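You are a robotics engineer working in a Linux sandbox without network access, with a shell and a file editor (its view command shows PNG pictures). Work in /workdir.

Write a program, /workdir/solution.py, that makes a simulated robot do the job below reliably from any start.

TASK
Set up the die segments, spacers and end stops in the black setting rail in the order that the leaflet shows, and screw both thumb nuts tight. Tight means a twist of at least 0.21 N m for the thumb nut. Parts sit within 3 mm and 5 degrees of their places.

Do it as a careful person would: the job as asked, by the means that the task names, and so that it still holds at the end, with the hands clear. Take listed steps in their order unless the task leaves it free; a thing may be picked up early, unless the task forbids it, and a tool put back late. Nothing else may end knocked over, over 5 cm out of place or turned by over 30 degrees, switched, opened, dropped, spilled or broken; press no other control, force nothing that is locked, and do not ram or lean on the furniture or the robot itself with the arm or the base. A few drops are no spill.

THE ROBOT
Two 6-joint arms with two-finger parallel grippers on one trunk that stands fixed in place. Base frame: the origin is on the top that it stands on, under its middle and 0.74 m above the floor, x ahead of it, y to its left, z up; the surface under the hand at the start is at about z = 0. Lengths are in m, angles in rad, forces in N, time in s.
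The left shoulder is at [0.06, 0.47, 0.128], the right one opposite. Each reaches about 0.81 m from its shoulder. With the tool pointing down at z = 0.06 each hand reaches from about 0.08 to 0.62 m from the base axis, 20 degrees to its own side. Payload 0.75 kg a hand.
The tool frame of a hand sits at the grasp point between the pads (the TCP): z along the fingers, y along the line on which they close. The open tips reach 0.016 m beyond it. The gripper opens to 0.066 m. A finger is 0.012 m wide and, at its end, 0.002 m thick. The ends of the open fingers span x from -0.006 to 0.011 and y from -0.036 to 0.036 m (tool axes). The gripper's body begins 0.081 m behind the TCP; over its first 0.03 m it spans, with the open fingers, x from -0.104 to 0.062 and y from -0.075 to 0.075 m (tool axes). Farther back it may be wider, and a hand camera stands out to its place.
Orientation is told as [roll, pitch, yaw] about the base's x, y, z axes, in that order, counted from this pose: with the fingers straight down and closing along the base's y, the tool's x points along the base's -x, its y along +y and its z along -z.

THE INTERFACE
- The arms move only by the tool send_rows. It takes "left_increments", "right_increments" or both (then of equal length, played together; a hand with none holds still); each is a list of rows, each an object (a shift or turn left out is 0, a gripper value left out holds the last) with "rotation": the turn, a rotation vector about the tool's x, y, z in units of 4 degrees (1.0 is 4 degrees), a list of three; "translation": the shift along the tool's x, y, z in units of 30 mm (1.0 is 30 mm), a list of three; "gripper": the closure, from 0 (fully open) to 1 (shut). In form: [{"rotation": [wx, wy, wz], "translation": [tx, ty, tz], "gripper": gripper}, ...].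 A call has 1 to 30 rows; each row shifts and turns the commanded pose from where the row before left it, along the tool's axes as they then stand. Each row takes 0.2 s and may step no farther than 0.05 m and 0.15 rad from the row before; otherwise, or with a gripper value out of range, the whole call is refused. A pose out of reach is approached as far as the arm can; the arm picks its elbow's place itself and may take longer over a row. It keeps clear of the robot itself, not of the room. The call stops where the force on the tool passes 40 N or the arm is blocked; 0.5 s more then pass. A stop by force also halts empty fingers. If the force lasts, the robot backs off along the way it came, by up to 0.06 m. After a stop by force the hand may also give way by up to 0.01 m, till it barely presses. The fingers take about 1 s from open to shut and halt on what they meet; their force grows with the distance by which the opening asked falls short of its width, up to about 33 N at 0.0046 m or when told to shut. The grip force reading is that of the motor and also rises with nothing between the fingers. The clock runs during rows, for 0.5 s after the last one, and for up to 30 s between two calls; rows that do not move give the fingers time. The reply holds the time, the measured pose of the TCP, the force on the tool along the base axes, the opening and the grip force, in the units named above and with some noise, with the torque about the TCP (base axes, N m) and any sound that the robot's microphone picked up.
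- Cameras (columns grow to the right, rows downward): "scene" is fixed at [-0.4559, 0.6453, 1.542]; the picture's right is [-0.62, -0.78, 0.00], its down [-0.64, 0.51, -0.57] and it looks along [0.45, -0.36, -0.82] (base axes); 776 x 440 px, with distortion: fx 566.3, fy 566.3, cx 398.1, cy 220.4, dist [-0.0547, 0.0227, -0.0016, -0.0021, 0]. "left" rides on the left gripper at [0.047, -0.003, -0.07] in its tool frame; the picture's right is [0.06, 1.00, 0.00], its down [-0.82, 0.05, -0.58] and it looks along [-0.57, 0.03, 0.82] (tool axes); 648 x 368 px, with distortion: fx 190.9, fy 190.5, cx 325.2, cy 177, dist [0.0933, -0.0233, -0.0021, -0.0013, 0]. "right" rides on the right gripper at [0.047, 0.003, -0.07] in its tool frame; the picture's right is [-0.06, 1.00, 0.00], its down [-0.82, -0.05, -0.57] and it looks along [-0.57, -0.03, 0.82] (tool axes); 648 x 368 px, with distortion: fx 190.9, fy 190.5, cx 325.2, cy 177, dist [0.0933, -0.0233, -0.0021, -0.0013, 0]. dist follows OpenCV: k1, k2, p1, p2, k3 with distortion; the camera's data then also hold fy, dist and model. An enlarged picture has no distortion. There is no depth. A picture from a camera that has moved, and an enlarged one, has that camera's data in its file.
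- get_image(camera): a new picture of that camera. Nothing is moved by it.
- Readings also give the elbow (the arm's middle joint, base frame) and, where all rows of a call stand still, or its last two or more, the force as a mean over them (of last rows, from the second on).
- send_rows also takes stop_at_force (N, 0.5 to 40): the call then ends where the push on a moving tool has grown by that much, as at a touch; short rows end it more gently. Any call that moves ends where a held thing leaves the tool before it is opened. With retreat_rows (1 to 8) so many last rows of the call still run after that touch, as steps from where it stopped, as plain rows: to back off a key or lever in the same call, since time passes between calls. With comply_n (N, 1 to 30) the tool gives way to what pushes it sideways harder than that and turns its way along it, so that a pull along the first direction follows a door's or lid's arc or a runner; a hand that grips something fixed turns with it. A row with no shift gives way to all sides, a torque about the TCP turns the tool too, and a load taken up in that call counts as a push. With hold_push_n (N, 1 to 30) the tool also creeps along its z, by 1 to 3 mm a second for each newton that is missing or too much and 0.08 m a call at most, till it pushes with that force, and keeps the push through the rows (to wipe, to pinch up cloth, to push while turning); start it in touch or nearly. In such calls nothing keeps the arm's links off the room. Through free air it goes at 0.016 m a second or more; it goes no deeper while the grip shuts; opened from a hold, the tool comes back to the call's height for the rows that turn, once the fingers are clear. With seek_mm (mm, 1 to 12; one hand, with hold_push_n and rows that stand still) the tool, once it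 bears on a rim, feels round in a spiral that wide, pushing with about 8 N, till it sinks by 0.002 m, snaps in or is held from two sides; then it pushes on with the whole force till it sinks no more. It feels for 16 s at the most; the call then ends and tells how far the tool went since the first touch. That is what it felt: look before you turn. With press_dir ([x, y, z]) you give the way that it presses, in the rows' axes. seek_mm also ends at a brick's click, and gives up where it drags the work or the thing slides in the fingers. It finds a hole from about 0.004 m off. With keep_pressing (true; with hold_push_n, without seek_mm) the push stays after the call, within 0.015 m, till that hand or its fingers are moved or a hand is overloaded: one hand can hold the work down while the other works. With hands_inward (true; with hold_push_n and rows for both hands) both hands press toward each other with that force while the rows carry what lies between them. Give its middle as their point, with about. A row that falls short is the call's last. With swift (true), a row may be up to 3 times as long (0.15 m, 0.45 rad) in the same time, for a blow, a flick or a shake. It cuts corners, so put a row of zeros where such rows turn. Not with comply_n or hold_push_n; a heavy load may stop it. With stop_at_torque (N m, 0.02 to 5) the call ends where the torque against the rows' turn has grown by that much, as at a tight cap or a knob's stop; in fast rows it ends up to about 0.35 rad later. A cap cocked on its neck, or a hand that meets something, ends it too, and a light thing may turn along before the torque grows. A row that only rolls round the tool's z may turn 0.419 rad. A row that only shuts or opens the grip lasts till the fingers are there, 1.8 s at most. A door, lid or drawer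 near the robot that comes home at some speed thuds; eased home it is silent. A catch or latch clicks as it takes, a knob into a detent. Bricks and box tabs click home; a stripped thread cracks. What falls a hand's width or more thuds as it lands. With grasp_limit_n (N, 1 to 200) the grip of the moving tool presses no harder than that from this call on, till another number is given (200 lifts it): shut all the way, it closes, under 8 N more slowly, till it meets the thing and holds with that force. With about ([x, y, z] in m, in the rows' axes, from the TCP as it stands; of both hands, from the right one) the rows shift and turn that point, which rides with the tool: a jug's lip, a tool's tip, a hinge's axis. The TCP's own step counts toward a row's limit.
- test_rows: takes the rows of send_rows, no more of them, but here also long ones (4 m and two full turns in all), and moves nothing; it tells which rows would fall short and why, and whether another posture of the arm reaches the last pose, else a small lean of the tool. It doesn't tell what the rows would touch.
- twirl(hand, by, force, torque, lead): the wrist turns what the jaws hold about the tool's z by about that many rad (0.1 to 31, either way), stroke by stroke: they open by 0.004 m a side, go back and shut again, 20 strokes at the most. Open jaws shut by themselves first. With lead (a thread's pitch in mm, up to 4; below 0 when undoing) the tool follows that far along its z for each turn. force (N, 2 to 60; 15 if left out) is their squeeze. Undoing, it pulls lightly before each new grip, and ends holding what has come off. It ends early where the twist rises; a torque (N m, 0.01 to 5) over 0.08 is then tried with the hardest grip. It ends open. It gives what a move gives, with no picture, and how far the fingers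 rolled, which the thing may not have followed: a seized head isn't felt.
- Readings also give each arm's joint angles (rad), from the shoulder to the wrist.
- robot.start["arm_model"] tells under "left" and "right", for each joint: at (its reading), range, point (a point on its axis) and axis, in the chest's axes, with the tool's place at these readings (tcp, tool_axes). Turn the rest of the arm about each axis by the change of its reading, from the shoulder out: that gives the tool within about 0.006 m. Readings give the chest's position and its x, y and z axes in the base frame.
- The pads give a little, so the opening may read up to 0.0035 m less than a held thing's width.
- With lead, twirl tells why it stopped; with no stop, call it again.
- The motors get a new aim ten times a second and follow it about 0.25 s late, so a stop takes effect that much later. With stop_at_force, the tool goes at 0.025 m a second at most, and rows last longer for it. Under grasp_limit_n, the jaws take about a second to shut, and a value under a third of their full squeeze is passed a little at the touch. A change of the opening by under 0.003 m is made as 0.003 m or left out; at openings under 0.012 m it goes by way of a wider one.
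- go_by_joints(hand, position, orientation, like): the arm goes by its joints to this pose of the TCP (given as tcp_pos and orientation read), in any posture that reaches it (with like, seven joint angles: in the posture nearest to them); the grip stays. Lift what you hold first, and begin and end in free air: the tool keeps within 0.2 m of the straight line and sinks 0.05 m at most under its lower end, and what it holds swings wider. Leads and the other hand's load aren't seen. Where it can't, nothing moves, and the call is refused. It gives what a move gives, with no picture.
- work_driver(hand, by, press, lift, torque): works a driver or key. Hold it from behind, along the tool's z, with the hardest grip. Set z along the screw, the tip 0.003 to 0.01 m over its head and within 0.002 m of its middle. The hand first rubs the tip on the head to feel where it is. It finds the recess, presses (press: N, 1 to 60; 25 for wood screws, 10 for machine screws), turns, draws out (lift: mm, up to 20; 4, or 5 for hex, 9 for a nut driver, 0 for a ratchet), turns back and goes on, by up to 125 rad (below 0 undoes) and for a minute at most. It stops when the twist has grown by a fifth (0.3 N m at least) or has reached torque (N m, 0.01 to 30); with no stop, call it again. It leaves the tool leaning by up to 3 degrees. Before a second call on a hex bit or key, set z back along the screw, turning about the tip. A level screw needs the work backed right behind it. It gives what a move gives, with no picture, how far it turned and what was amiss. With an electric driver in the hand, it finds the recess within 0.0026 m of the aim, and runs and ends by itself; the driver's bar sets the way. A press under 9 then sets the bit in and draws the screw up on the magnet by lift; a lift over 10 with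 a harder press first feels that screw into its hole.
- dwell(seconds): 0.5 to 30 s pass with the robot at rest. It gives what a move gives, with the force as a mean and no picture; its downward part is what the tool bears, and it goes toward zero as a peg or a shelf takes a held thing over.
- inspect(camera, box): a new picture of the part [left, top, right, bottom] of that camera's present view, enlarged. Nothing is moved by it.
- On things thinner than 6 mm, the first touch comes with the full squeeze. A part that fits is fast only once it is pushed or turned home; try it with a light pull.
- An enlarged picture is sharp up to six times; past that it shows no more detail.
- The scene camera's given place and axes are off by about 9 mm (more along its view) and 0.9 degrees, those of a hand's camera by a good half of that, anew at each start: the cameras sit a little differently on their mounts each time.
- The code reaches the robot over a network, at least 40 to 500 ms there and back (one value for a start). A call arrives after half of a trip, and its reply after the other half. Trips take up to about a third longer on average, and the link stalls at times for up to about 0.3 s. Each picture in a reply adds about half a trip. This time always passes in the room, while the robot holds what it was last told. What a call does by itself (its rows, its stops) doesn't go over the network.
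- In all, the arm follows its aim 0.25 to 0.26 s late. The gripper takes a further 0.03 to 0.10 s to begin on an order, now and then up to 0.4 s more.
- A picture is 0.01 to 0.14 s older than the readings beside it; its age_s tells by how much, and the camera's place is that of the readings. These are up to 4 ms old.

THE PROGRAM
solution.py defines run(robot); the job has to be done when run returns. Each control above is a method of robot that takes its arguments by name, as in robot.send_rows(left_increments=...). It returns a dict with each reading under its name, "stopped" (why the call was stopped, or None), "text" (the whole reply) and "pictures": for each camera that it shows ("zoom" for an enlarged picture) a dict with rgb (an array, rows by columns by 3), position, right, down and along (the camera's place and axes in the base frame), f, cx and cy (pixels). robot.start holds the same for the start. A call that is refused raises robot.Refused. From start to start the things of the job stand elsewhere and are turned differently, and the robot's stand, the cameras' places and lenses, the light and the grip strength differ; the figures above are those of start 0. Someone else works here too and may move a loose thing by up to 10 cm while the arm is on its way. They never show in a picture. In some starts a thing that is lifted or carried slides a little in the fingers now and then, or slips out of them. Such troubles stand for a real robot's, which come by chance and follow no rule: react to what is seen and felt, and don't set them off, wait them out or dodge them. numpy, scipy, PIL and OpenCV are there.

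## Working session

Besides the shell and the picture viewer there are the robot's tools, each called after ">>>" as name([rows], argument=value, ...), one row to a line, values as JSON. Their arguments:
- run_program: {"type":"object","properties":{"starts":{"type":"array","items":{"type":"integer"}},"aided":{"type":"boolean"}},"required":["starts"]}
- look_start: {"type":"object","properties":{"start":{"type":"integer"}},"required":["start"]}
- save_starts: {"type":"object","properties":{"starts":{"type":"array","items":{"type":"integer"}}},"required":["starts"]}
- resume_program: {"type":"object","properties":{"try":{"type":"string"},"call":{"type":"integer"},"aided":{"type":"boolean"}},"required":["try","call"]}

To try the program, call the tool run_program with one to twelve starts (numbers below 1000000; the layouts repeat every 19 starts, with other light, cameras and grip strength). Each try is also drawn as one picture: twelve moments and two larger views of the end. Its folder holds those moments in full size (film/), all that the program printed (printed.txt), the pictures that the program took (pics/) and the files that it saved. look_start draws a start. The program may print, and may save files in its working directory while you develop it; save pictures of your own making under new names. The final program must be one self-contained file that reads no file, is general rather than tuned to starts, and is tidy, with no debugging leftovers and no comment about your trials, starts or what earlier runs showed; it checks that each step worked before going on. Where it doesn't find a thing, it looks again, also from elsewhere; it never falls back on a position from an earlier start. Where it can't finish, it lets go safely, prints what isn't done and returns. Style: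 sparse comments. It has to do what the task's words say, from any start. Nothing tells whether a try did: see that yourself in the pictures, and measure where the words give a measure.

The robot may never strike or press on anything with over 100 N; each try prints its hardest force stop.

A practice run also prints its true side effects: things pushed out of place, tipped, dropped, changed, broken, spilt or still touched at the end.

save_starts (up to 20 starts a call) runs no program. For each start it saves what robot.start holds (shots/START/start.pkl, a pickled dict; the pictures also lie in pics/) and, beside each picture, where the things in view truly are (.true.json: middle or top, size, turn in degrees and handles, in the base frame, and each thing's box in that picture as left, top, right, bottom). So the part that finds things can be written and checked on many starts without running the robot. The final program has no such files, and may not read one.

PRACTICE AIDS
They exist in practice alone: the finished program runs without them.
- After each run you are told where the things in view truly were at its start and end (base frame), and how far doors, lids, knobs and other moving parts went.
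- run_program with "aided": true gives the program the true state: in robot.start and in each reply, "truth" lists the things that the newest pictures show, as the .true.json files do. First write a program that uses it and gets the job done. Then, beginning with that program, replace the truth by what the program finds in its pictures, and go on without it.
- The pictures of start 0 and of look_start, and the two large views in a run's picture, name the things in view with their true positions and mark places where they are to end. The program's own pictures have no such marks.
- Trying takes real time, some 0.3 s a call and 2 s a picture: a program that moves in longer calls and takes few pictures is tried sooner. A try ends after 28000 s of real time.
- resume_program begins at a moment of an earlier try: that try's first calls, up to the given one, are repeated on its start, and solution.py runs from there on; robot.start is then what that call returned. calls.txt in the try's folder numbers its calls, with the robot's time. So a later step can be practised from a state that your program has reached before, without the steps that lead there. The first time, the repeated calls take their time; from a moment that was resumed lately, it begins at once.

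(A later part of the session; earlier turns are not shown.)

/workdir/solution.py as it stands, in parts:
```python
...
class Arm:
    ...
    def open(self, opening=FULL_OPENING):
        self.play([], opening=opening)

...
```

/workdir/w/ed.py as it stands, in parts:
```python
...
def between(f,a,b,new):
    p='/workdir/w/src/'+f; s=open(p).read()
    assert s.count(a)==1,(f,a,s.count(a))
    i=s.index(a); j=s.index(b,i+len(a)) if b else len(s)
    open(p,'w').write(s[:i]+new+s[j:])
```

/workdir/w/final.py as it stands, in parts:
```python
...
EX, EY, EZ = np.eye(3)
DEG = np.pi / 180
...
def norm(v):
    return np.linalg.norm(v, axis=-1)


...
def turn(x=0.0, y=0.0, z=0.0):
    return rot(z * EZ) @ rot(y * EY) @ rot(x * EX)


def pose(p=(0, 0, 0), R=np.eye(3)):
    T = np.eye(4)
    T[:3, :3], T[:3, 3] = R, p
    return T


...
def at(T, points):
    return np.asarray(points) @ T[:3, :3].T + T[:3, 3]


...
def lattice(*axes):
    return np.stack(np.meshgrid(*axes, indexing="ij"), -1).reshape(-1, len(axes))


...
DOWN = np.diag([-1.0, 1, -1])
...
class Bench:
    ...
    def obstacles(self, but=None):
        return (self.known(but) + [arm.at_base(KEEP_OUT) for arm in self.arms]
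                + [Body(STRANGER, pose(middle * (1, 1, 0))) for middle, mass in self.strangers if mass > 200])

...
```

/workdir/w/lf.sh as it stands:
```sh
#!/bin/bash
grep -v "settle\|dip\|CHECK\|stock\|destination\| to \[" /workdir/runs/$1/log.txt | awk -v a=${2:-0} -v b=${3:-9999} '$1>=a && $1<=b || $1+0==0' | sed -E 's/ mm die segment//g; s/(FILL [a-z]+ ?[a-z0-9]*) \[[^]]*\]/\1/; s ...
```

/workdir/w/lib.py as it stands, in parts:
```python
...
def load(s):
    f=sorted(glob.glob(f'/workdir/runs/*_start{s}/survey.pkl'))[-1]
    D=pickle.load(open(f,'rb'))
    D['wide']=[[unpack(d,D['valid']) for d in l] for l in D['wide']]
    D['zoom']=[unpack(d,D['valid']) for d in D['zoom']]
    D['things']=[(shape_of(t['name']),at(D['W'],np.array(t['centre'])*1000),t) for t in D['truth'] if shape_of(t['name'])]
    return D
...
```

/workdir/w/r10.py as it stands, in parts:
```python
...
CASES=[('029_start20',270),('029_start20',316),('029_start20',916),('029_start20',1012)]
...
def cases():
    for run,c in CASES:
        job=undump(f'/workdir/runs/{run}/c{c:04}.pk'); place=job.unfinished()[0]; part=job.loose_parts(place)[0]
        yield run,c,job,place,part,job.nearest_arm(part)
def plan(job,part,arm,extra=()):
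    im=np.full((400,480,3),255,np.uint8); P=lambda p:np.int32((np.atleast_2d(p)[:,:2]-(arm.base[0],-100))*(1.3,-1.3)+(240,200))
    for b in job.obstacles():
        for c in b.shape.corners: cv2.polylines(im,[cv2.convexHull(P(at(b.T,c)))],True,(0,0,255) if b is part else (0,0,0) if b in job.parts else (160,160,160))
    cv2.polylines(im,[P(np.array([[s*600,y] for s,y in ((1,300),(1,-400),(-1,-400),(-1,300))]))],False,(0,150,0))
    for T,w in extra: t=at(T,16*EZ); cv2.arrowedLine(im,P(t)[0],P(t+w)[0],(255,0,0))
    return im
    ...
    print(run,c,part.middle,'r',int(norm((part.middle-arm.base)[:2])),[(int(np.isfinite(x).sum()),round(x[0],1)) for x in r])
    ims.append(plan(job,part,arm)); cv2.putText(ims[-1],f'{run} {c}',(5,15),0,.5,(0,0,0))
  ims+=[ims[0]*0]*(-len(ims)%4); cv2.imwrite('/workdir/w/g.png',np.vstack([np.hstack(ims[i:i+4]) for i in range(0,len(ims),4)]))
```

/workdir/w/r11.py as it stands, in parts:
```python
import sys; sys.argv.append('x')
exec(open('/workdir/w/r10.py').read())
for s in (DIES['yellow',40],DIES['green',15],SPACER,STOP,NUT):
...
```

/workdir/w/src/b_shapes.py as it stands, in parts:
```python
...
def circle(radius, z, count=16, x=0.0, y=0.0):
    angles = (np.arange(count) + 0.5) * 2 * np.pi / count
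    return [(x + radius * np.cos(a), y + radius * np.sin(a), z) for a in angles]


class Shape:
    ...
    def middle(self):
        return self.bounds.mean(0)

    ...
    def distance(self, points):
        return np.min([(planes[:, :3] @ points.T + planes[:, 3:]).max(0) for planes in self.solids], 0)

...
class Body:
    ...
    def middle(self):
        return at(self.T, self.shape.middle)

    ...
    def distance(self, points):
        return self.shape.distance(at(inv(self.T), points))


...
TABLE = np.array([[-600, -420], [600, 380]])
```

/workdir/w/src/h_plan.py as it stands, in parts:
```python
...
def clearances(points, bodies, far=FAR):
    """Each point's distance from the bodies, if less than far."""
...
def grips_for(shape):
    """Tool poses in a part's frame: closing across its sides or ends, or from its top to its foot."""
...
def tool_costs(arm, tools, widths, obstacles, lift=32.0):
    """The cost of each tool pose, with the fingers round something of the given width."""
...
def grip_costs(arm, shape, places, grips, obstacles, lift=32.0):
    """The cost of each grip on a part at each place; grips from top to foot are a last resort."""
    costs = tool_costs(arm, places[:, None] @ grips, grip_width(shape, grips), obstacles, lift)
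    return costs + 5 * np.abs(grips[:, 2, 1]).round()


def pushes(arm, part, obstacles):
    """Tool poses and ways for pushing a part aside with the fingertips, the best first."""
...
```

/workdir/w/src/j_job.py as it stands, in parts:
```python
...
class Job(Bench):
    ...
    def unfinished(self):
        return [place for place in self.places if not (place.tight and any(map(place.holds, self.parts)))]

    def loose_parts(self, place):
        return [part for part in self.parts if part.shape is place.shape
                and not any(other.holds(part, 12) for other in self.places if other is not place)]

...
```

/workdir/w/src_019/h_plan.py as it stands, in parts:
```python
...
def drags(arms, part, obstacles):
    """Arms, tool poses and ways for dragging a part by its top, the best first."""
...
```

View /workdir/w/g.png

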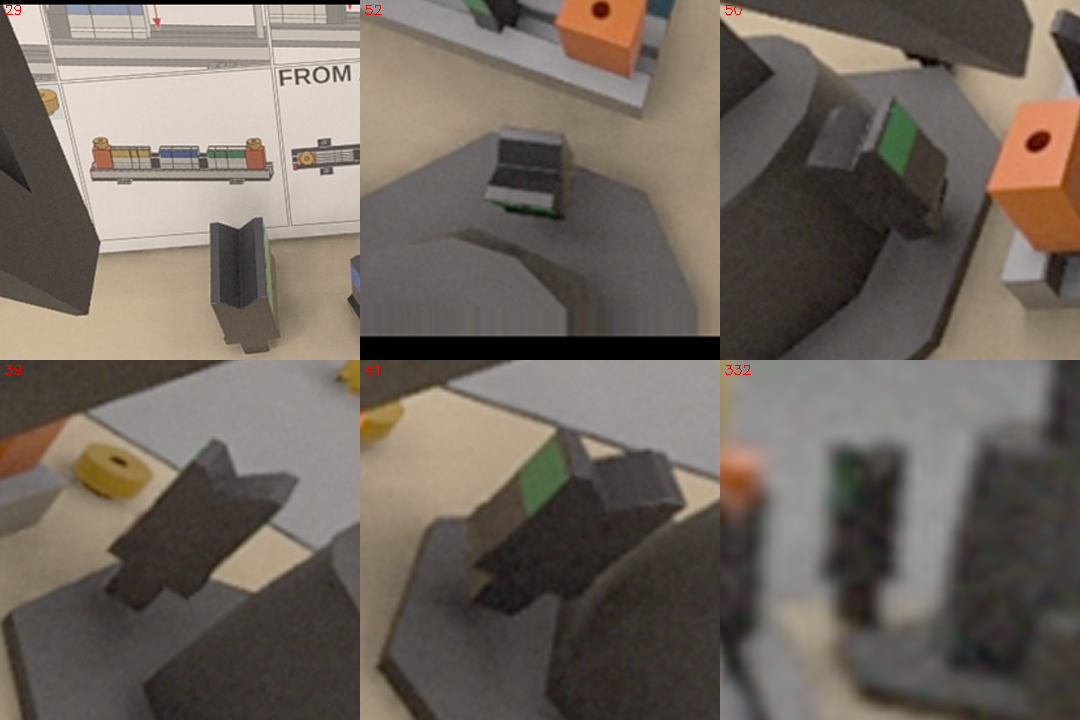

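```bash
cd /workdir && for r in 014_start16 020_start16 021_start16 021_start35 021_start54 021_start73 021_start92 021_start111 022_start16; do echo == $r; grep -A8 "FILL green 25" runs/$r/log.txt | grep -v "settle\|CHECKPOINT\|stock" | sed -E 's/ mm die segment//g' | cut -c1-150 | head -7; done; head -30 runs/022_start16/log.txt | cut -c1-200; head -20 runs/021_start35/log.txt | cut -c1-200
```

```text
== 014_start16
== 020_start16
== 021_start16
 143   214 FILL green 25 [87.4 0. 13.] from [437.6 -113.3 53.7] up [0. -0. 1.]
 154   227     refit green 40  n 251 sup 0.88 moved [0.1 -0.8 -0.2] [-0.3 -0.1 -0.4] at [106. 123.6 30.2]
 159   233   gripped 23.60 24.00
 161   235     held green 40  n 306 sup 0.92 moved [0.1 -0.1 0.9] [0.2 0.2 -0.2] at [105.5 121.7 137.3]
--
 188   284 FILL green 25 [87.4 0. 13.] from [439.8 -108.2 54.] up [0. 0. 1.]
 210   301     refit green 40  n 262 sup 0.89 moved [0.1 -0.4 0.2] [0. 0.1 0.] at [105.8 122.7 30.3]
== 021_start35
 115   199 FILL green 25 [87.4 0. 13.] from [437.9 -112.9 53.9] up [0. 0. 1.]
 129   214     refit blue 25 m n 247 sup 0.98 moved [0. -0.1 -0.] [-0.4 -0. 0.4] at [169.2 112. 30.4]
 134   220   gripped 19.60 20.00
 136   222     held blue 25 m n 290 sup 0.93 moved [1.4 -0.1 0.6] [0.4 0.5 -0.2] at [168. 112.2 142.8]
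--
 162   273 FILL green 25 [87.4 0. 13.] from [440.1 -108.4 54.5] up [0. 0. 1.]
 184   290     refit blue 25 m n 231 sup 0.97 moved [0.1 -0. 0.1] [-0.3 -0.1 -0.] at [169.6 112.2 30.3]
== 021_start54
 109   179 FILL green 25 [87.4 0. 13.] from [437.8 -113. 53.4] up [-0. -0. 1.]
 121   193     refit blue 25 m n 283 sup 0.94 moved [0.4 -0.4 0.3] [-0.4 -0.2 0.1] at [169.2 111.8 31.2]
 125   198   gripped 19.60 20.00
 127   200     held blue 25 m n 297 sup 0.87 moved [-0.8 -0. 0.1] [0. 0.4 -0.3] at [168.8 111.6 141.5]
 128   200   PUSH right True [469. -114. 126.2] [0. 0. -1.] [-32.6 31.1 0.]
--
 193   324 FILL green 25 [87.4 0. 13.] from [440.3 -107.8 53.7] up [0. 0. 1.]
== 021_start73
 188   317 FILL green 25 [87.4 0. 13.] from [437.9 -113. 54.] up [0. 0. 1.]
 201   330     refit blue 25 m n 273 sup 0.94 moved [0.2 -0.3 0.4] [-0.7 -0.1 0.5] at [169.3 112. 30.6]
 206   336   gripped 19.50 20.00
 208   338     held blue 25 m n 295 sup 0.90 moved [0.1 -0.2 -0.4] [1.2 -0.1 0.2] at [168.9 109.9 143.5]
--
 274   460 FILL green 25 [87.4 0. 13.] from [442.3 -104.2 52.8] up [0. 0. 1.]
 296   477     refit green 40  n 244 sup 0.90 moved [-0.1 -0.2 -0.5] [-0.4 -0. -0.2] at [106. 123.9 30.]
== 021_start92
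 239   388 FILL green 25 [87.4 0. 13.] from [437.9 -113. 54.1] up [0. 0. 1.]
 252   402     refit blue 25 m n 264 sup 0.98 moved [-0. -0.5 -0.] [-0.4 0.1 0.4] at [169.2 111.5 30.3]
 255   406   gripped 19.60 20.00
 257   409     held blue 25 m n 288 sup 0.93 moved [-0.2 -0.2 0.9] [1.1 0.1 -0.2] at [169.7 110.5 140.4]
 258   409   PUSH right True [468.5 -113.1 127.7] [0. 0. -1.] [-32.6 31.1 0.]
--
 357   679 FILL green 25 [87.4 0. 13.] from [505.6 -67.1 13.5] up [0.3 1. -0.]
== 021_start111
 117   187 FILL green 25 [87.4 0. 13.] from [438. -113. 53.6] up [0. -0. 1.]
 130   201     refit blue 25 m n 237 sup 0.97 moved [0.5 -0.3 -0.1] [-0.5 -0.1 0.1] at [169.6 111.7 30.7]
 134   206   gripped 19.80 20.00
 136   208     held blue 25 m n 291 sup 0.91 moved [-0.3 0.1 -0.4] [-0.4 -0.1 0.1] at [168.9 112.6 140.1]
 137   208   PUSH right True [469.7 -113. 125.9] [0. 0. -1.] [-32.6 31.1 0.]
--
 202   331 FILL green 25 [87.4 0. 13.] from [441.1 -107.6 53.6] up [0. 0. 1.]
== 022_start16
  58    92     refit blue 25 m n 254 sup 0.94 moved [-0.2 -1. 0.2] [-0.8 -0.1 -1.4] at [168.9 111.5 30.7]
  58    92     settle [-1.4 -3.8 -5.4] [-1.4 0.6 -1.3] [-4.3 8.9 6. 26.7 -2.6 8.8] [1.9 1.7 3.5]
  59    93     settle [1.4 0. 0.] [-0. 0.2 -0.2] [-3.8 -3.9 5.9 2.4 -3.7 -1.4] [0.9 0.6 3.]
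  60    94     settle [-1.1 1.3 -1.4] [0.2 0.2 0.2] [-0.1 3.8 -1. 0.5 -8.1 -3.4] [1.4 2. 3.6]
  61    95     settle [-1.1 0.1 -0.8] [-0.1 0. 0.1] [1.3 3.9 -3.3 1.1 0.3 -1.6] [-4.2 -3.2 0.4]
  62    96   gripped 19.80 20.00
  64    99     held blue 25 m n 314 sup 0.90 moved [-0.7 0.1 1.] [-0.7 0.3 -0.3] at [169.6 111.1 135.1]
  67   106     settle [-0.7 -0.2 0.4] [-0.5 -0. 0.2] [24.8 2.4 -1.7 -6.4 4.8 20.4] [1.6 -0.1 -7.4]
  71   110 PROBE -45 [71.4 90.4] 4 14 [-3.2 3.6 20.8]
  74   113     settle [-1.4 0.6 -0.8] [-0.3 0.4 0.1] [15.9 5.7 0.9 0.7 1.9 14.8] [-1.6 0.4 0.4]
  75   114     settle [2.4 -1.4 -0.5] [-0.5 -0.5 -0.] [-0. 2.9 0.9 -12.5 -3.6 0.1] [-3.7 0.1 -1.7]
  76   115     settle [-0.1 0.3 -0.2] [0.1 -0.2 -0.] [7.5 -2.9 1.5 -1.5 -2.3 8.1] [-2.9 2.3 -1.1]
  83   120 PROBE -45 [82.8 82.4] 7 14 [3.6 3.1 22.4]
  86   123     settle [-0.6 -1.2 0.2] [-0. 0.2 0.1] [-9.5 -3.2 0.1 2.5 5.9 -11.] [-5.8 2.8 -5.]
  93   129 PROBE -45 [92.4 82.3] 7 14 [4.5 1.3 26.8]
  96   132     settle [3.4 -3.7 -0.1] [-0.7 -0.9 -0.1] [-5.5 -3.2 1.4 -20.5 0.3 -3.8] [3.3 -2.2 1.7]
  97   133     settle [0.4 -0. 1.1] [0.2 -0.3 -0.2] [-0. -4. -2.3 -1.4 0.9 3.1] [2.3 -2.6 0.7]
 104   138 PROBE -45 [105. 82.] 7 14 [-4.9 9.7 22.9]
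 107   142     settle [0.8 -0.4 0.4] [0.3 -0.3 -0.2] [-5.8 -7.2 1.6 -0.6 -2.7 -1.5] [-0.4 1.7 2.4]
 112   146 PROBE -45 [111.7 69.3] 5 18 [8.8 -20.8 1.5]
 115   150     settle [-2.8 1. -1.6] [0.1 0.5 -0.3] [9.7 0.7 5.1 7. -1.3 14.1] [-2.1 -1. 4.4]
 116   151     settle [-1.5 0.1 -0.3] [0.2 0.4 -0.3] [-2.4 -1.9 1.8 6.9 2.1 1.8] [-3.2 -3. 3.3]
 121   155 PROBE -45 [119.3 62.2] 5 18 [15.5 -13.5 3.6]
 124   158     held blue 25 m n 305 sup 0.91 moved [2.3 0. -6.5] [-0.1 5.8 -0.4] at [532.8 -113.5 137.1]
 127   164     settle [0.6 -1.8 0.4] [-0.8 -0.3 -0.4] [0.1 4.5 -2.3 1.3 10.8 8.4] [2.2 2.1 -8.]
 128   165     settle [0.5 -0.5 -0.3] [-0.4 -0.2 0.8] [-4.4 5.9 -0.4 0.1 4.2 -17.4] [4.7 0.9 -8.1]
 131   168 PROBE 40 [74.7 93.9] 3 14 [-0.2 5.1 21.]
 134   170     settle [-0.6 2.4 0.] [0.9 0.3 -0.6] [-1. -6.9 1.5 -2.3 -12.7 8.2] [2.2 0.4 -7.4]
 135   171     settle [-2.9 -1.8 -0.2] [-0.2 0.9 1.] [2.5 -3.9 2.6 14.8 -1.3 -15.] [5.5 0.6 2.5]
 136   172     settle [0.8 0. -0.3] [-0. -0.2 -0.3] [-2.6 0. 0.8 -2.5 1.1 2.] [3.8 1.8 1.]
  53    92     identify green 40  [105.9 124.4 30.2] up [0. -0. 1.] sup 0.70 paint 0.71 merit 19020 rival 0.75 upright
  53    92     identify blue 60 m [306.9 42.8 43.5] up [-0. -0. 1.] sup 0.73 paint 0.63 merit 23714 rival 0.58 upright
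  53    92     identify blue 40 m [-100. 108.2 30.7] up [0. -0. 1.] sup 0.69 paint 0.88 merit 20062 rival 0.77 upright
  53    92     identify end stop [-442.1 -42.4 46.9] up [-0. -0. 1.] sup 0.73 paint 1.72 merit 24387 rival 0.00 upright
  53    92     identify blue 25 m [169.1 112.1 30.4] up [0. -0. 1.] sup 0.72 paint 0.87 merit 17625 rival 0.66 upright
  53    92     identify end stop [442.1 -42.5 47.5] up [-0. 0. 1.] sup 0.88 paint 1.76 merit 27120 rival 0.00 upright
  53    92     identify yellow 25 [-180.9 70. 30.6] up [0. -0. 1.] sup 0.72 paint 0.65 merit 11065 rival 0.43 upright
  53    92     identify yellow 40 [-415.4 121.6 30.9] up [0. -0. 1.] sup 0.62 paint 0.57 merit 14407 rival 0.75 upright
  53    92     identify yellow 60 [-332. 42.5 44.] up [0. -0. 1.] sup 0.68 paint 0.42 merit 16806 rival 0.60 upright
  53    92     identify green 60  [430.1 42.8 43.5] up [0. -0. 1.] sup 0.72 paint 0.47 merit 18267 rival 0.58 upright
  53    92     identify blue 15 m [-400.8 42.6 43.6] up [0. 0. 1.] sup 0.66 paint 0.50 merit 9403 rival 0.52 upright
  53    92     identify thumb nut [-30.7 -118.2 9.2] up [0. -0. 1.] sup 0.80 paint 1.88 merit 13906 rival 0.00 upright
  53    92     identify yellow 15 [-378.8 -42.7 43.6] up [0. 0. 1.] sup 0.67 paint 0.37 merit 6561 rival 0.56 upright
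  53    92     identify green 15  [378.4 -42.7 43.7] up [-0. 0. 1.] sup 0.72 paint 0.40 merit 11291 rival 0.51 upright
  53    92     identify thumb nut [533.5 -59.4 9.] up [0. 0. 1.] sup 0.89 paint 1.85 merit 10760 rival 0.00 upright
  53    92     identify spacer [-518.6 3. 21.9] up [0. -0. 1.] sup 0.74 paint 0.46 merit 7875 rival 0.00 upright
  53    92     identify blue 25 m [289.5 20.4 63.9] up [-0. 0. 1.] sup 0.28 paint -0.06 merit -2007 rival 1.33 upright
  53    92     identify yellow 40 [-337.8 18.3 63.4] up [-0. -0. 1.] sup 0.22 paint -0.09 merit -4325 rival 1.07 upright
  53    92     identify end stop [430.5 -44.9 58.5] up [1. 0.1 -0.] sup 0.27 paint 0.86 merit -4302 rival 1.02 upright
  53    92     identify green 25  [437.9 -112.9 53.9] up [0. 0. 1.] sup 0.70 paint 0.44 merit 14675 rival 0.61 uprightgrep: runs/014_start16/log.txt: No such file or directory
```

```bash
cd /workdir && tail -45 runs/021_start35/solution.py; echo ......; tail -40 runs/022_start16/solution.py | head -60; python3 - <<'E'
import json,glob
for f in glob.glob('/workdir/shots/16/pics/*scene*.true.json'):
    d=json.load(open(f))
    L=d if isinstance(d,list) else d.get('things',d)
    for t in L:
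        if 'green' in t['name']: print(t)
E
```

```text
    if v.valid is not None: v.valid=np.unpackbits(v.valid).reshape(v.rgb.shape[:2]).astype(bool)
    return v
def overlay(v,bodies,others=(),gamma=.65):
    im=(255*(v.rgb[...,::-1]/255.)**gamma).astype(np.uint8).copy()
    for b,col in zip(bodies,((0,255,255),(255,0,255),(255,255,0))):
        for u in edge_points(v,b,others,5)[1]: cv2.circle(im,(int(round(u[0])),int(round(u[1]))),int(v.valid is None and b is bodies[0]),col,-1)
    return im[::-1,::-1]
def log_fit(kind,fit,guess,views,others,tool=np.eye(4)):
    R=tool[:3,:3]
    log('   ',kind,fit.shape.name[:9],'n',fit.count,'sup',float(fit.support),'moved',(fit.middle-guess.middle)@R,rotvec(fit.T@inv(guess.T))@R/DEG,'at',fit.middle)
    if DEV['on']:
        cv2.imwrite(f'o{views[0].n:04}_{kind}.jpg',overlay(views[0],[fit],others))
        dump(dict(fit=Body(fit.shape,fit.T),guess=Body(guess.shape,guess.T),others=[Body(b.shape,b.T) for b in others],views=[v.n for v in views]),f'f{views[0].n:04}_{kind}.pk')
def log_identify(m,views,best,leaning):
    if best is None: return log('    identify none',m,leaning)
    riv=max([g.merit for g in best.fits if g.shape is not best.shape or norm(g.middle-best.middle)>3],default=0); del best.fits
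    log('    identify',best.shape.name[:9],best.middle,'up',best.T[:3,2],'sup',float(best.support),'paint',float(best.paint),'merit',int(best.merit),'rival',float(riv/best.merit),leaning)
def log_rail(job,arm):
    v=arm.photo(); o=job.parts+[Body(arm.held.shape,arm.tool@arm.held.T,1)]; p=(arm.tool@arm.held.T)[:3,3]
    f=Fit(RAIL.shape,np.eye(4),[v],o,[2]*3+[.01]*3,(3,1.5,.8),p)
    log('    rail n',f.count,'sup',float(f.support),at(f.T,p)-p,rotvec(f.T)/DEG); cv2.imwrite(f'o{v.n:04}_rail.jpg',overlay(v,[f],o))
def checkpoint(job):
    DEV['steps']=DEV.get('steps',0)+1
    if DEV['steps']>STEPS: raise Failed('steps')
    dump(job,f"c{DEV['n']:04}.pk"); log('CHECKPOINT real',int(time.time()-DEV['t0']),'cpu',int(time.process_time()))
def run(robot):
    DEV.update(robot=robot,on=True); cv2.setNumThreads(1)
    try:
        if RESUME:
            job=undump(RESUME); DEV['n']=int(RESUME[-7:-3])
            for a in job.arms: a.note(robot.start)
        else:
            job=Job(robot); succeeds(job.explore,3)
        succeeds(job.work,1); succeeds(job.wind_up,3)
        log('END', [place.shape.name for place in job.unfinished()])
    except Exception:
        log(traceback.format_exc())
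    print('\n'*3000)
STEPS=14
RESUME=None
_w=Job.work; _l=Job.loose_parts
def _work(self):
    self.places=[self.places[9],self.places[11]]; _w(self)
Job.work=_work; Job.audit=lambda s:0
Job.loose_parts=lambda s,p:[x for x in _l(s,p) if x.middle[0]>-300]
......
    try:
        if RESUME:
            job=undump(RESUME); DEV['n']=int(RESUME[-7:-3])
            for a in job.arms: a.note(robot.start)
        else:
            job=Job(robot); succeeds(job.explore,3)
        succeeds(job.work,1); succeeds(job.wind_up,3)
        log('END', [place.shape.name for place in job.unfinished()])
    except Exception:
        log(traceback.format_exc())
    print('\n'*3000)
STEPS=14
RESUME='/workdir/runs/021_start16/c0053.pk'
def _work(self):
    arm=self.arms[1]
    die=[p for p in self.parts if p.shape is DIES['blue',25]][0]
    g=grips_for(die.shape); c=grip_costs(arm,die.shape,die.T[None],g,self.obstacles(die))[0]+20*g[:,2,2]+5*abs(g[:,0,1])
    self.take_hold(arm,die,g[c.argmin()]); self.rise(arm); self.measure_held(arm)
    B=arm.base*(1,1,0)
    def P(h,r,z):
        c=[pose(B,turn(z=h*DEG))@pose((0,r,z),turn(z=f))@inv(arm.held.T) for f in (0,np.pi)]
        return min(c,key=lambda T:arm.strain(T))
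    def where():
        p=(arm.tool@arm.held.T)[:3,3]-B; return np.array([norm(p[:2]),p[2]])
    def probe(a,b):
        arm.glide(a); arm.settle(a,16*EZ,1.5,2,3); f0=arm.force.copy(); n=int(norm((b-a)[:3,3])/3)
        for i in range(1,n+1):
            arm.glide(pose((b-a)[:3,3]*i/n)@a,free=False)
            if norm(arm.force-f0)>20: break
        log('PROBE',h,where(),i,n,arm.force-f0); arm.glide(a)
    for h in (-45,40):
        self.travel(arm,P(h,130,115))
        for r in (70,82,92,104):
            try: arm.glide(P(h,r,100)); probe(P(h,r,100),P(h,r,58))
            except Failed as e: log('PROBE fail',h,r,where(),str(e)[:60])
        for z in (70,58):
            try: arm.glide(P(h,125,100)); probe(P(h,125,z),P(h,70,z))
            except Failed as e: log('PROBE fail',h,z,where(),str(e)[:60])
        arm.glide(P(h,130,100)); self.measure_held(arm)
Job.work=_work; Job.wind_up=lambda s:0
{'name': 'short green die segment', 'centre': [0.218, -0.408, 0.044], 'size': [0.015, 0.026, 0.061], 'yaw': -90.0, 'tilt': 0, 'foot_top_z': [0.013, 0.074], 'box': [445, 278, 455, 293]}
{'name': 'middle green die segment', 'centre': [0.145, -0.468, 0.054], 'size': [0.025, 0.026, 0.061], 'yaw': 100.0, 'tilt': 0, 'foot_top_z': [0.023, 0.084], 'box': [441, 303, 453, 320]}
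{'name': 'long green die segment', 'centre': [0.384, -0.136, 0.031], 'size': [0.04, 0.026, 0.061], 'yaw': 2.0, 'tilt': 0, 'foot_top_z': [0.0, 0.061], 'box': [424, 197, 439, 216]}
{'name': 'longest green die segment', 'centre': [0.303, -0.46, 0.044], 'size': [0.06, 0.026, 0.061], 'yaw': -90.0, 'tilt': 0, 'foot_top_z': [0.013, 0.074], 'box': [471, 269, 492, 294]}
```

```bash
cd /workdir && grep -n -A24 "^def drags" w/src_019/h_plan.py; grep -n -A26 "def drag" w/src_019/j_job.py; grep -l DRAG runs/*/log.txt; for f in $(grep -l DRAG runs/*/log.txt); do echo == $f; grep -B1 -A7 DRAG $f | grep -v "settle\|CHECK\|stock" | cut -c1-170 | head -24; done
```

```text
92:def drags(arms, part, obstacles):
93-    """Arms, tool poses and ways for dragging a part by its top, the best first."""
94-    skin = at(part.T, part.shape.skin[0])
95-    top = skin[np.argmax(skin[:, 2] - 0.5 * norm(skin[:, :2] - part.middle[:2]))]
96-    turns = lattice([-20, 0, 20], [-20, 0, 20], np.arange(0, 360, 30)) * DEG
97-    tools = np.array([pose(top, turn(*angles) @ DOWN) for angles in turns]) @ pose(-16 * EZ)
98-    options = []
99-    for way, arm in itertools.product(np.array(circle(35, 0, 12)), arms):
100-        room = np.mean([clearances(skin + share * way, obstacles).mean() for share in (0.3, 0.6, 1)])
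101-        costs = sum(tool_costs(arm, pose(share * way) @ tools, 0, obstacles) for share in (0, 0.5, 1)) - room
102-        options += [(cost, arm, tool, way) for cost, tool in zip(costs, tools) if np.isfinite(cost)]
103-    return [option[1:] for option in sorted(options, key=lambda option: option[0])]
104-
105-
106-def free_spots(arms, obstacles):
107-    """Some roomy spots on the table, most of them where both arms reach."""
108-    between = (arms[0].base + arms[1].base) / 2 * (1, 1, 0)
109-    spots = lattice(np.arange(-420, 421, 12.0), np.arange(between[1] + 50, 130, 12.0), [0])
110-    room = clearances(spots + 5 * EZ, obstacles, 75.0)
111-    chosen = []
112-    for anchor in ((0, 120), (0, 170), (60, 130), (-60, 130), (170, 150), (-170, 150), (280, 150), (-280, 150)):
113-        worth = np.where(room > 38, room - 0.25 * norm(spots - between - (*anchor, 0)), -np.inf)
114-        if np.isfinite(worth.max()):
115-            chosen.append(spots[worth.argmax()])
116-            room[norm(spots - chosen[-1]) < 40] = 0
265:    def drag(self, part):
266-        """Draws a part that cannot be gripped towards free room, with the fingertips on its top."""
267-        self.scene = part.middle
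268-        for arm, tool, way in drags(self.arms, part, self.obstacles(part)):
269-            if self.untried(tool):
270-                break
271-        else:
272-            raise Failed(f"the {part.shape.name} cannot be reached")
273-        log('  DRAG', arm.side, tool[:3, 3], tool[:3, 2], way)  #D
274-        self.tried.append(tool)
275-        self.travel(arm, above(arm, tool))
276-        arm.open(8)
277-        arm.glide(backed_off(tool, 12))
278-        arm.settle(backed_off(tool, 4), 16 * EZ, 1.5, 1.5)
279-        arm.glide(pose(-5 * EZ) @ tool, pose(way - 5 * EZ) @ tool, pace=3, free=False)
280-        self.rise(arm)
281-        self.parts.remove(part)
282-        self.look_again()
283-
284-    def untried(self, tool):
285-        return sum(norm(apart(tool, old) / (8, 8, 8, 0.3, 0.3, 0.3)) < 1 for old in self.tried) < 2
286-
287-    def fill(self, place):
288-        """Moves a fitting part one step on: to its place, or to where it can be regripped."""
289-        part = min(self.loose_parts(place), key=lambda part: -1000 if norm(place.error(part)[0]) < 25 else part.middle[0])
290-        log('FILL', place.shape.name, place.T[:3, 3], 'from', part.middle, 'up', part.T[:3, 2])  #D
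291-        offset, angle = place.error(part)
runs/018_start5/log.txt
runs/020_start16/log.txt
== runs/018_start5/log.txt
 170   306 FILL thumb nut [-159.8 0. 74.] from [-151.7 128.7 14.2] up [-0.9 0.1 0.3]
 170   306   DRAG left [-154.5 128. 46.4] [0. 0. -1.] [-9.1 -33.8 0.]
 185   352     identify thumb nut [-156.8 106.3 13.4] up [-1. -0. -0.] sup 0.84 paint 1.76 merit 10570 rival 0.25 upright
 185   352 FILL thumb nut [-159.8 0. 74.] from [-156.8 106.3 13.4] up [-1. -0. -0.]
 185   352   picking left cost 12.99 grip z [-0. -1. 0.] y [1. -0. 0.]
== runs/020_start16/log.txt
 359   534 FILL spacer [49.6 0. 13.] from [329.6 -164.3 21.8] up [-0. -0. 1.]
 359   534   DRAG right [324.3 -159. 57.3] [0.3 -0.3 -0.9] [-33.8 9.1 0.]
 367   555   STOP send_rows stopped in row 5 (right hand): the force on the tool passed its limit at 52 N (the readings are from after the stop); the commanded pose is no
 367   555 TROUBLE the right arm: stopped in row 5 (right hand): the force on the tool passed its limit at 52 N (the readings are from after the stop); the commanded pose
 378   572   vanished green 25 mm die segment [437.7 -113.4 53.4] [0.0, 0.7792207792207793, 0.0]
--
 388   588 FILL spacer [49.6 0. 13.] from [329.6 -164.3 21.8] up [-0. -0. 1.]
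 388   588   DRAG right [324.3 -159. 57.3] [0.3 -0.3 -0.9] [-33.8 9.1 0.]
 395   624   STOP send_rows stopped in row 4 (right hand): the force on the tool passed its limit at 52 N (the readings are from after the stop); the commanded pose is no
 395   624 TROUBLE the right arm: stopped in row 4 (right hand): the force on the tool passed its limit at 52 N (the readings are from after the stop); the commanded pose
--
 406   642 FILL spacer [49.6 0. 13.] from [329.6 -164.3 21.8] up [-0. -0. 1.]
 406   642   DRAG right [322.2 -166.6 57.3] [0.4 0.1 -0.9] [-33.8 9.1 0.]
 411   653   STOP send_rows stopped in row 5 (right hand): the force on the tool passed its limit at 44 N (the readings are from after the stop); the commanded pose is no
 411   653 TROUBLE the right arm: stopped in row 5 (right hand): the force on the tool passed its limit at 44 N (the readings are from after the stop); the commanded pose
 421   666 FILL spacer [49.6 0. 13.] from [329.6 -164.3 21.8] up [-0. -0. 1.]
 421   666   DRAG right [322.2 -166.6 57.3] [0.4 0.1 -0.9] [-33.8 9.1 0.]
 426   681   STOP send_rows stopped in row 5 (right hand): the force on the tool passed its limit at 46 N (the readings are from after the stop); the commanded pose is no
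 426   681 TROUBLE the right arm: stopped in row 5 (right hand): the force on the tool passed its limit at 46 N (the readings are from after the stop); the commanded pose
 436   694 FILL spacer [49.6 0. 13.] from [329.6 -164.3 21.8] up [-0. -0. 1.]
 436   694   DRAG right [324.7 -161.7 58.2] [0.3 -0.2 -0.9] [-33.8 9.1 0.]
 439   706   STOP send_rows None time: 705.7 | left_tcp_pos: [0.2124, 0.5886, 0.2207] | left_orientation: [-0.025, 0.005, -0.181] | left_wrist_force: [0.2, 0.4, -0.6] | l
 439   706 TROUBLE the right arm: out of reach
 449   718 FILL spacer [49.6 0. 13.] from [329.6 -164.3 21.8] up [-0. -0. 1.]
```

```bash
cd /workdir && export OMP_NUM_THREADS=1 OPENBLAS_NUM_THREADS=1 && python3 w/r13.py; for f in $(grep -l "PUSH" runs/02[3-9]*/log.txt runs/03*/log.txt); do echo == $f; grep  "PUSH\|FILL\|TROUBLE" $f | grep -B1 -A2 PUSH | sed -E 's/ mm die segment//g; s/(FILL [a-z]+ ?[a-z0-9]*) \[[^]]*\]/\1/' | cut -c1-130 | head -14; done
```

```text
cloud [(30, 75, 115, 18), (33, 75, 113, 12), (33, 75, 114, 15), (34, 75, 116, 24), (35, 72, 115, 13), (35, 78, 113, 19)]
fingers [(27, 72, 114, 9), (27, 75, 112, 7), (27, 75, 113, 10), (29, 75, 114, 16), (29, 78, 112, 14), (31, 75, 111, 6)]
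-60 [114. 116. 117. 118.] [113. 114. 117. 127.]
-50 [119. 122. 122. 126.] [112. 113. 117. 119.]
-40 [120. 124. 127. 128.] [119. 120. 123. 142.]
-30 [118. 118. 121. 125.] [113. 114. 116. 117.]
-20 [111. 113. 117. 118.] [108. 110. 111. 114.]
-10 [111. 113. 114. 115.] [108. 109. 110. 113.]
0 [103. 104. 115. 116.] [113. 115. 115. 123.]
10 [115. 116. 117. 119.] [109. 109. 113. 116.]
20 [114. 115. 117. 119.] [111. 112. 113. 118.]
30 [112. 120. 126. 127.] [105. 107. 107. 110.]
023_start35 true r 133.6 commanded r 127.7 [ 441.9 -204.7  129.1]
023_start54 true r 133.6 commanded r 127.0 [ 441.9 -204.6  129.2]
023_start92 true r 133.3 commanded r 127.8 [ 441.3 -204.1  129.2]
023_start16 true r 133.2 commanded r 127.7 [ 441.3 -204.   128.8]
029_start20 true r 182.6 commanded r 176.8 [ 436.7 -254.7  128.1]
== runs/023_start35/log.txt
 449   718 FILL green 25 from [480.9 -81.6 12.3] up [1. -0. -0.]
 459   734   PUSH right [531.4 -83.4 26.9] [-0.5 -0.1 -0.9] [-43.2 8.6 0.]
 484   784 FILL green 25 from [449. -84.2 13.6] up [1. 0.2 0.]
 484   784 TROUBLE the green 25 cannot be reached
== runs/023_start92/log.txt
 467   755 FILL green 25 from [487.2 -80.2 12.8] up [-1. 0. -0.]
 473   770   PUSH right [535.1 -83.5 28.2] [-0.3 -0.3 -0.9] [-43.2 8.6 0.]
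 490   808 FILL green 25 from [448.2 -79.7 13.7] up [-1. -0. -0.]
 490   808 TROUBLE the green 25 cannot be reached
== runs/026_start201/log.txt
 108   274 FILL thumb nut from [-75.7 -180.2 9.5] up [-0. -0. -1.]
 108   274   PUSH left [-90.1 -201.7 22.6] [0. 0. -1.] [24.4 36.6 0.]
 137   417 TROUBLE the left arm: out of reach
 147   440 FILL thumb nut from [-76.2 -180.2 9.2] up [-0. -0. -1.]
 147   440   PUSH left [-90.6 -201.8 22.3] [0. 0. -1.] [24.4 36.6 0.]
 163   477 FILL thumb nut from [-52.4 -145.1 8.8] up [0. -0. -1.]
 163   477   PUSH left [-77.7 -140.1 22.] [0. 0. -1.] [43.2 -8.6 0.]
 178   517 FILL thumb nut from [-11.2 -151.5 9.1] up [0. -0. -1.]
 178   517   PUSH right [-6.2 -176.9 22.2] [0. 0. -1.] [-8.6 43.2 0.]
 195   564 FILL thumb nut from [-19.6 -112. 9.1] up [-0. -0. -1.]
 195   564   PUSH right [1.9 -97.6 22.1] [0. 0. -1.] [-36.6 -24.4 0.]
 210   601 FILL thumb nut from [-51.5 -138.9 9.4] up [0. -0. -1.]
 210   601   PUSH left [-76.8 -133.9 22.4] [0. 0. -1.] [43.2 -8.6 0.]
 231   655 TROUBLE steps
== runs/027_start201/log.txt
 114   293 FILL thumb nut from [-76.2 -180.3 9.3] up [0. -0. -1.]
 114   293   PUSH left [-90.6 -201.8 22.4] [0. 0. -1.] [24.4 36.6 0.]
 131   333 FILL thumb nut from [-52.3 -148.3 8.6] up [0. -0. -1.]
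 131   333   PUSH left [-77.6 -143.3 22.] [0. 0. -1.] [43.2 -8.6 0.]
 148   374 FILL thumb nut from [-12.6 -154.6 8.9] up [0. -0. -1.]
 148   374   PUSH right [-7.5 -179.9 22.] [0. 0. -1.] [-8.6 43.2 0.]
 166   422 FILL thumb nut from [-20.4 -117.6 9.5] up [0. -0. -1.]
 166   422   PUSH right [1.1 -103.3 22.6] [0. 0. -1.] [-36.6 -24.4 0.]
 181   459 FILL thumb nut from [-54.8 -139.6 9.2] up [-0. 0. -1.]
 181   459   PUSH left [-80.1 -134.6 22.2] [0. 0. -1.] [43.2 -8.6 0.]
 199   509 FILL thumb nut from [-13.2 -147. 9.1] up [0. -0. -1.]
 199   509   PUSH right [-8.2 -172.3 22.1] [0. 0. -1.] [-8.6 43.2 0.]
 218   556 TROUBLE steps
== runs/029_start20/log.txt
 270   532 FILL yellow 40 from [-467.7 -131.3 12.] up [-0.9 -0.5 -0.1]
 300   541   PUSH left [-418.4 -135.8 29.8] [-0.2 -0.3 -0.9] [-43.2 8.6 0.]
 316   581 FILL yellow 40 from [-502.9 -128.4 12.2] up [-0.8 -0.6 -0.1]
 337   592   PUSH left [-556.4 -127.7 29.2] [0.3 -0.3 -0.9] [43.2 8.6 0.]
 353   627 FILL yellow 40 from [-474.2 -125.5 12.7] up [-0.8 -0.6 -0.1]
 387   639   PUSH left [-425.6 -129.9 30.8] [-0.2 -0.3 -0.9] [-43.2 8.6 0.]
 403   676 FILL yellow 40 from [-506.6 -127.8 12.1] up [-0.6 -0.8 -0.1]
 437   689   PUSH left [-547.4 -114.2 29.9] [-0. -0.3 -0.9] [43.2 -8.6 0.]
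 451   723 FILL yellow 40 from [-475.9 -134.6 11.8] up [-0.4 -0.9 -0.1]
 456   737 TROUBLE the yellow 40 cannot be reached
 467   765 FILL yellow 40 from [-475.9 -134.6 11.8] up [-0.4 -0.9 -0.1]
 496   775   PUSH left [-439.3 -131.4 29.6] [-0. -0.3 -0.9] [-43.2 8.6 0.]
 511   805 FILL yellow 40 from [-511.9 -135.7 11.7] up [-0. -1. -0.1]
 537   867 TROUBLE the left arm: stopped in row 5 (left hand): the force on the tool passed its limit at 40 N (the readings are fr
== runs/030_start35/log.txt
 491   791 FILL green 25 from [480.9 -81.6 12.3] up [1. -0. -0.]
 553   831   PUSH right [525.9 -85.3 27.8] [-0.2 -0.3 -0.9] [-43.2 8.6 0.]
 569   860 FILL green 25 from [447.3 -87.1 13.3] up [1. 0.3 0.]
 588   875 TROUBLE the green 25 cannot be reached
```

```bash
cd /workdir && cp -r w/src w/src_031 && export OMP_NUM_THREADS=1 OPENBLAS_NUM_THREADS=1 && cat w/ed.py && python3 - <<'E'
exec(open('/workdir/w/ed.py').read())
between('h_plan.py','def pushes(','def free_spots','''def drags(arm, part, obstacles):
    """Tool poses and ways for dragging a part with the fingertips on its top, the best first."""
    skin = at(part.T, part.shape.skin[0])
    turns = lattice([-20, 0, 20], [-20, 0, 20], np.arange(0, 360, 30)) * DEG
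    tools = np.array([pose(R=turn(*angles) @ DOWN) for angles in turns]) @ pose(-16 * EZ)
    tops = {(skin[:, 2] - 0.7 * norm((skin - part.middle - offset)[:, :2])).argmax() for offset in [0] + circle(14, 0, 8)}
    tops = skin[list(tops)] * (0.8, 0.8, 1) + part.middle * (0.2, 0.2, 0)
    options = []
    for way in np.array(circle(45, 0) + circle(20, 0)):
        gaps = clearances(skin + np.outer([0, 0.3, 0.6, 1], way)[:, None], obstacles, 50.0)
        gain = gaps[-1].mean() - gaps[0].mean() + 2 * min((gaps - np.minimum(gaps[0], 0)).min(), 0)
        for top in tops if gain > -8 else ():
            costs = sum(tool_costs(arm, pose(top + share * way) @ tools, 0, obstacles) for share in (0, 0.5, 1))
            costs += 0.05 * norm((top - part.middle)[:2]) - gain + max(abs(top[0] + way[0]) + 45 - TABLE[1, 0], 0)
            options += [(costs[i], pose(top) @ tools[i], way) for i in np.argsort(costs)[:2]]
    return [option[1:] for option in sorted(options, key=lambda option: option[0]) if np.isfinite(option[0])]


''')
E
cat > w/r14.py <<'E'
import sys; sys.argv.append('x')
exec(open('/workdir/w/r10.py').read())
CASES+=[('023_start35',484),('023_start92',490),('030_start35',569),('029_start20',451)]
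ims=[]
for run,c,job,place,part,arm in cases():
    if part.middle[2]>40: continue
    skin=at(part.T,part.shape.cloud); loose=[p for pl in job.unfinished() for p in job.loose_parts(pl) if p is not part and p.distance(skin).min()<50]
    job.parts=[p for p in job.parts if p not in loose]
    T0=part.T; ex=[]
    for k in range(3):
        t=time.time(); o=drags(arm,part,job.obstacles(part))
        if not o: print(run,c,'none'); break
        T,w=o[0]; part.T=pose(w)@part.T; ex.append(o[0])
        n=np.isfinite(grip_costs(arm,part.shape,part.T[None],grips_for(part.shape),job.obstacles(part))).sum()
        print(run,c,len(o),round(time.time()-t,1),'r',int(norm((at(T,16*EZ)-arm.base)[:2])),T[:3,2],w,'grips after',n)
        if n>10: break
    part.T=T0; ims.append(plan(job,part,arm,ex)); cv2.putText(ims[-1],f'{run} {c}',(5,15),0,.5,(0,0,0))
ims+=[ims[0]*0]*(-len(ims)%4); cv2.imwrite('/workdir/w/g.png',np.vstack([np.hstack(ims[i:i+4]) for i in range(0,len(ims),4)])[::1,::1])
E
python3 w/r14.py
```

```text
def sub(f,a,b,n=1):
    p='/workdir/w/src/'+f; s=open(p).read()
    assert s.count(a)==n,(f,a,s.count(a))
    open(p,'w').write(s.replace(a,b))
def between(f,a,b,new):
    p='/workdir/w/src/'+f; s=open(p).read()
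    assert s.count(a)==1,(f,a,s.count(a))
    i=s.index(a); j=s.index(b,i+len(a)) if b else len(s)
    open(p,'w').write(s[:i]+new+s[j:])
029_start20 270 288 3.2 r 143 [ 0.  0. -1.] [44.1  8.8  0. ] grips after 4
029_start20 270 288 3.4 r 160 [ 0.  0. -1.] [19.6  3.9  0. ] grips after 3
029_start20 270 288 3.5 r 174 [ 0.  0. -1.] [19.6 -3.9  0. ] grips after 1
029_start20 316 288 2.7 r 139 [ 0.  0. -1.] [-25.   37.4   0. ] grips after 7
029_start20 316 396 3.6 r 171 [ 0.  0. -1.] [-25.   37.4   0. ] grips after 19
029_start20 916 306 2.8 r 168 [ 0.  0. -1.] [-37.4 -25.    0. ] grips after 6
029_start20 916 288 2.9 r 158 [ 0.  0. -1.] [-44.1  -8.8   0. ] grips after 11
029_start20 1012 218 2.6 r 167 [ 0.  0. -1.] [-37.4 -25.    0. ] grips after 6
029_start20 1012 288 2.8 r 161 [ 0.  0. -1.] [-44.1  -8.8   0. ] grips after 8
029_start20 1012 288 3.1 r 176 [ 0.  0. -1.] [-37.4 -25.    0. ] grips after 6
023_start16 468 112 1.1 r 127 [ 0.  0. -1.] [44.1  8.8  0. ] grips after 9
023_start16 468 154 1.4 r 141 [ 0.  0. -1.] [ 8.8 44.1  0. ] grips after 11
023_start35 449 162 1.3 r 137 [ 0.  0. -1.] [37.4 25.   0. ] grips after 12
023_start54 418 113 1.5 r 118 [-0.2 -0.3 -0.9] [37.4 25.   0. ] grips after 7
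023_start54 418 252 2.0 r 154 [ 0.  0. -1.] [37.4 25.   0. ] grips after 16
023_start92 467 198 1.6 r 140 [ 0.  0. -1.] [44.1  8.8  0. ] grips after 13
023_start35 484 82 1.3 r 120 [-0.  -0.3 -0.9] [44.1  8.8  0. ] grips after 4
023_start35 484 216 1.9 r 139 [ 0.  0. -1.] [37.4 25.   0. ] grips after 18
023_start92 490 95 1.2 r 119 [-0.  -0.3 -0.9] [19.6 -3.9  0. ] grips after 0
023_start92 490 116 1.2 r 123 [-0.  -0.3 -0.9] [44.1  8.8  0. ] grips after 5
023_start92 490 288 2.3 r 147 [ 0.  0. -1.] [37.4 25.   0. ] grips after 19
030_start35 569 58 0.9 r 117 [-0.  -0.3 -0.9] [44.1  8.8  0. ] grips after 3
030_start35 569 216 1.9 r 135 [ 0.  0. -1.] [37.4 25.   0. ] grips after 15
029_start20 451 40 2.0 r 137 [-0.2 -0.3 -0.9] [25.  37.4  0. ] grips after 2
029_start20 451 144 1.7 r 174 [ 0.  0. -1.] [ 37.4 -25.    0. ] grips after 2
029_start20 451 252 3.1 r 167 [ 0.  0. -1.] [19.6 -3.9  0. ] grips after 4
```

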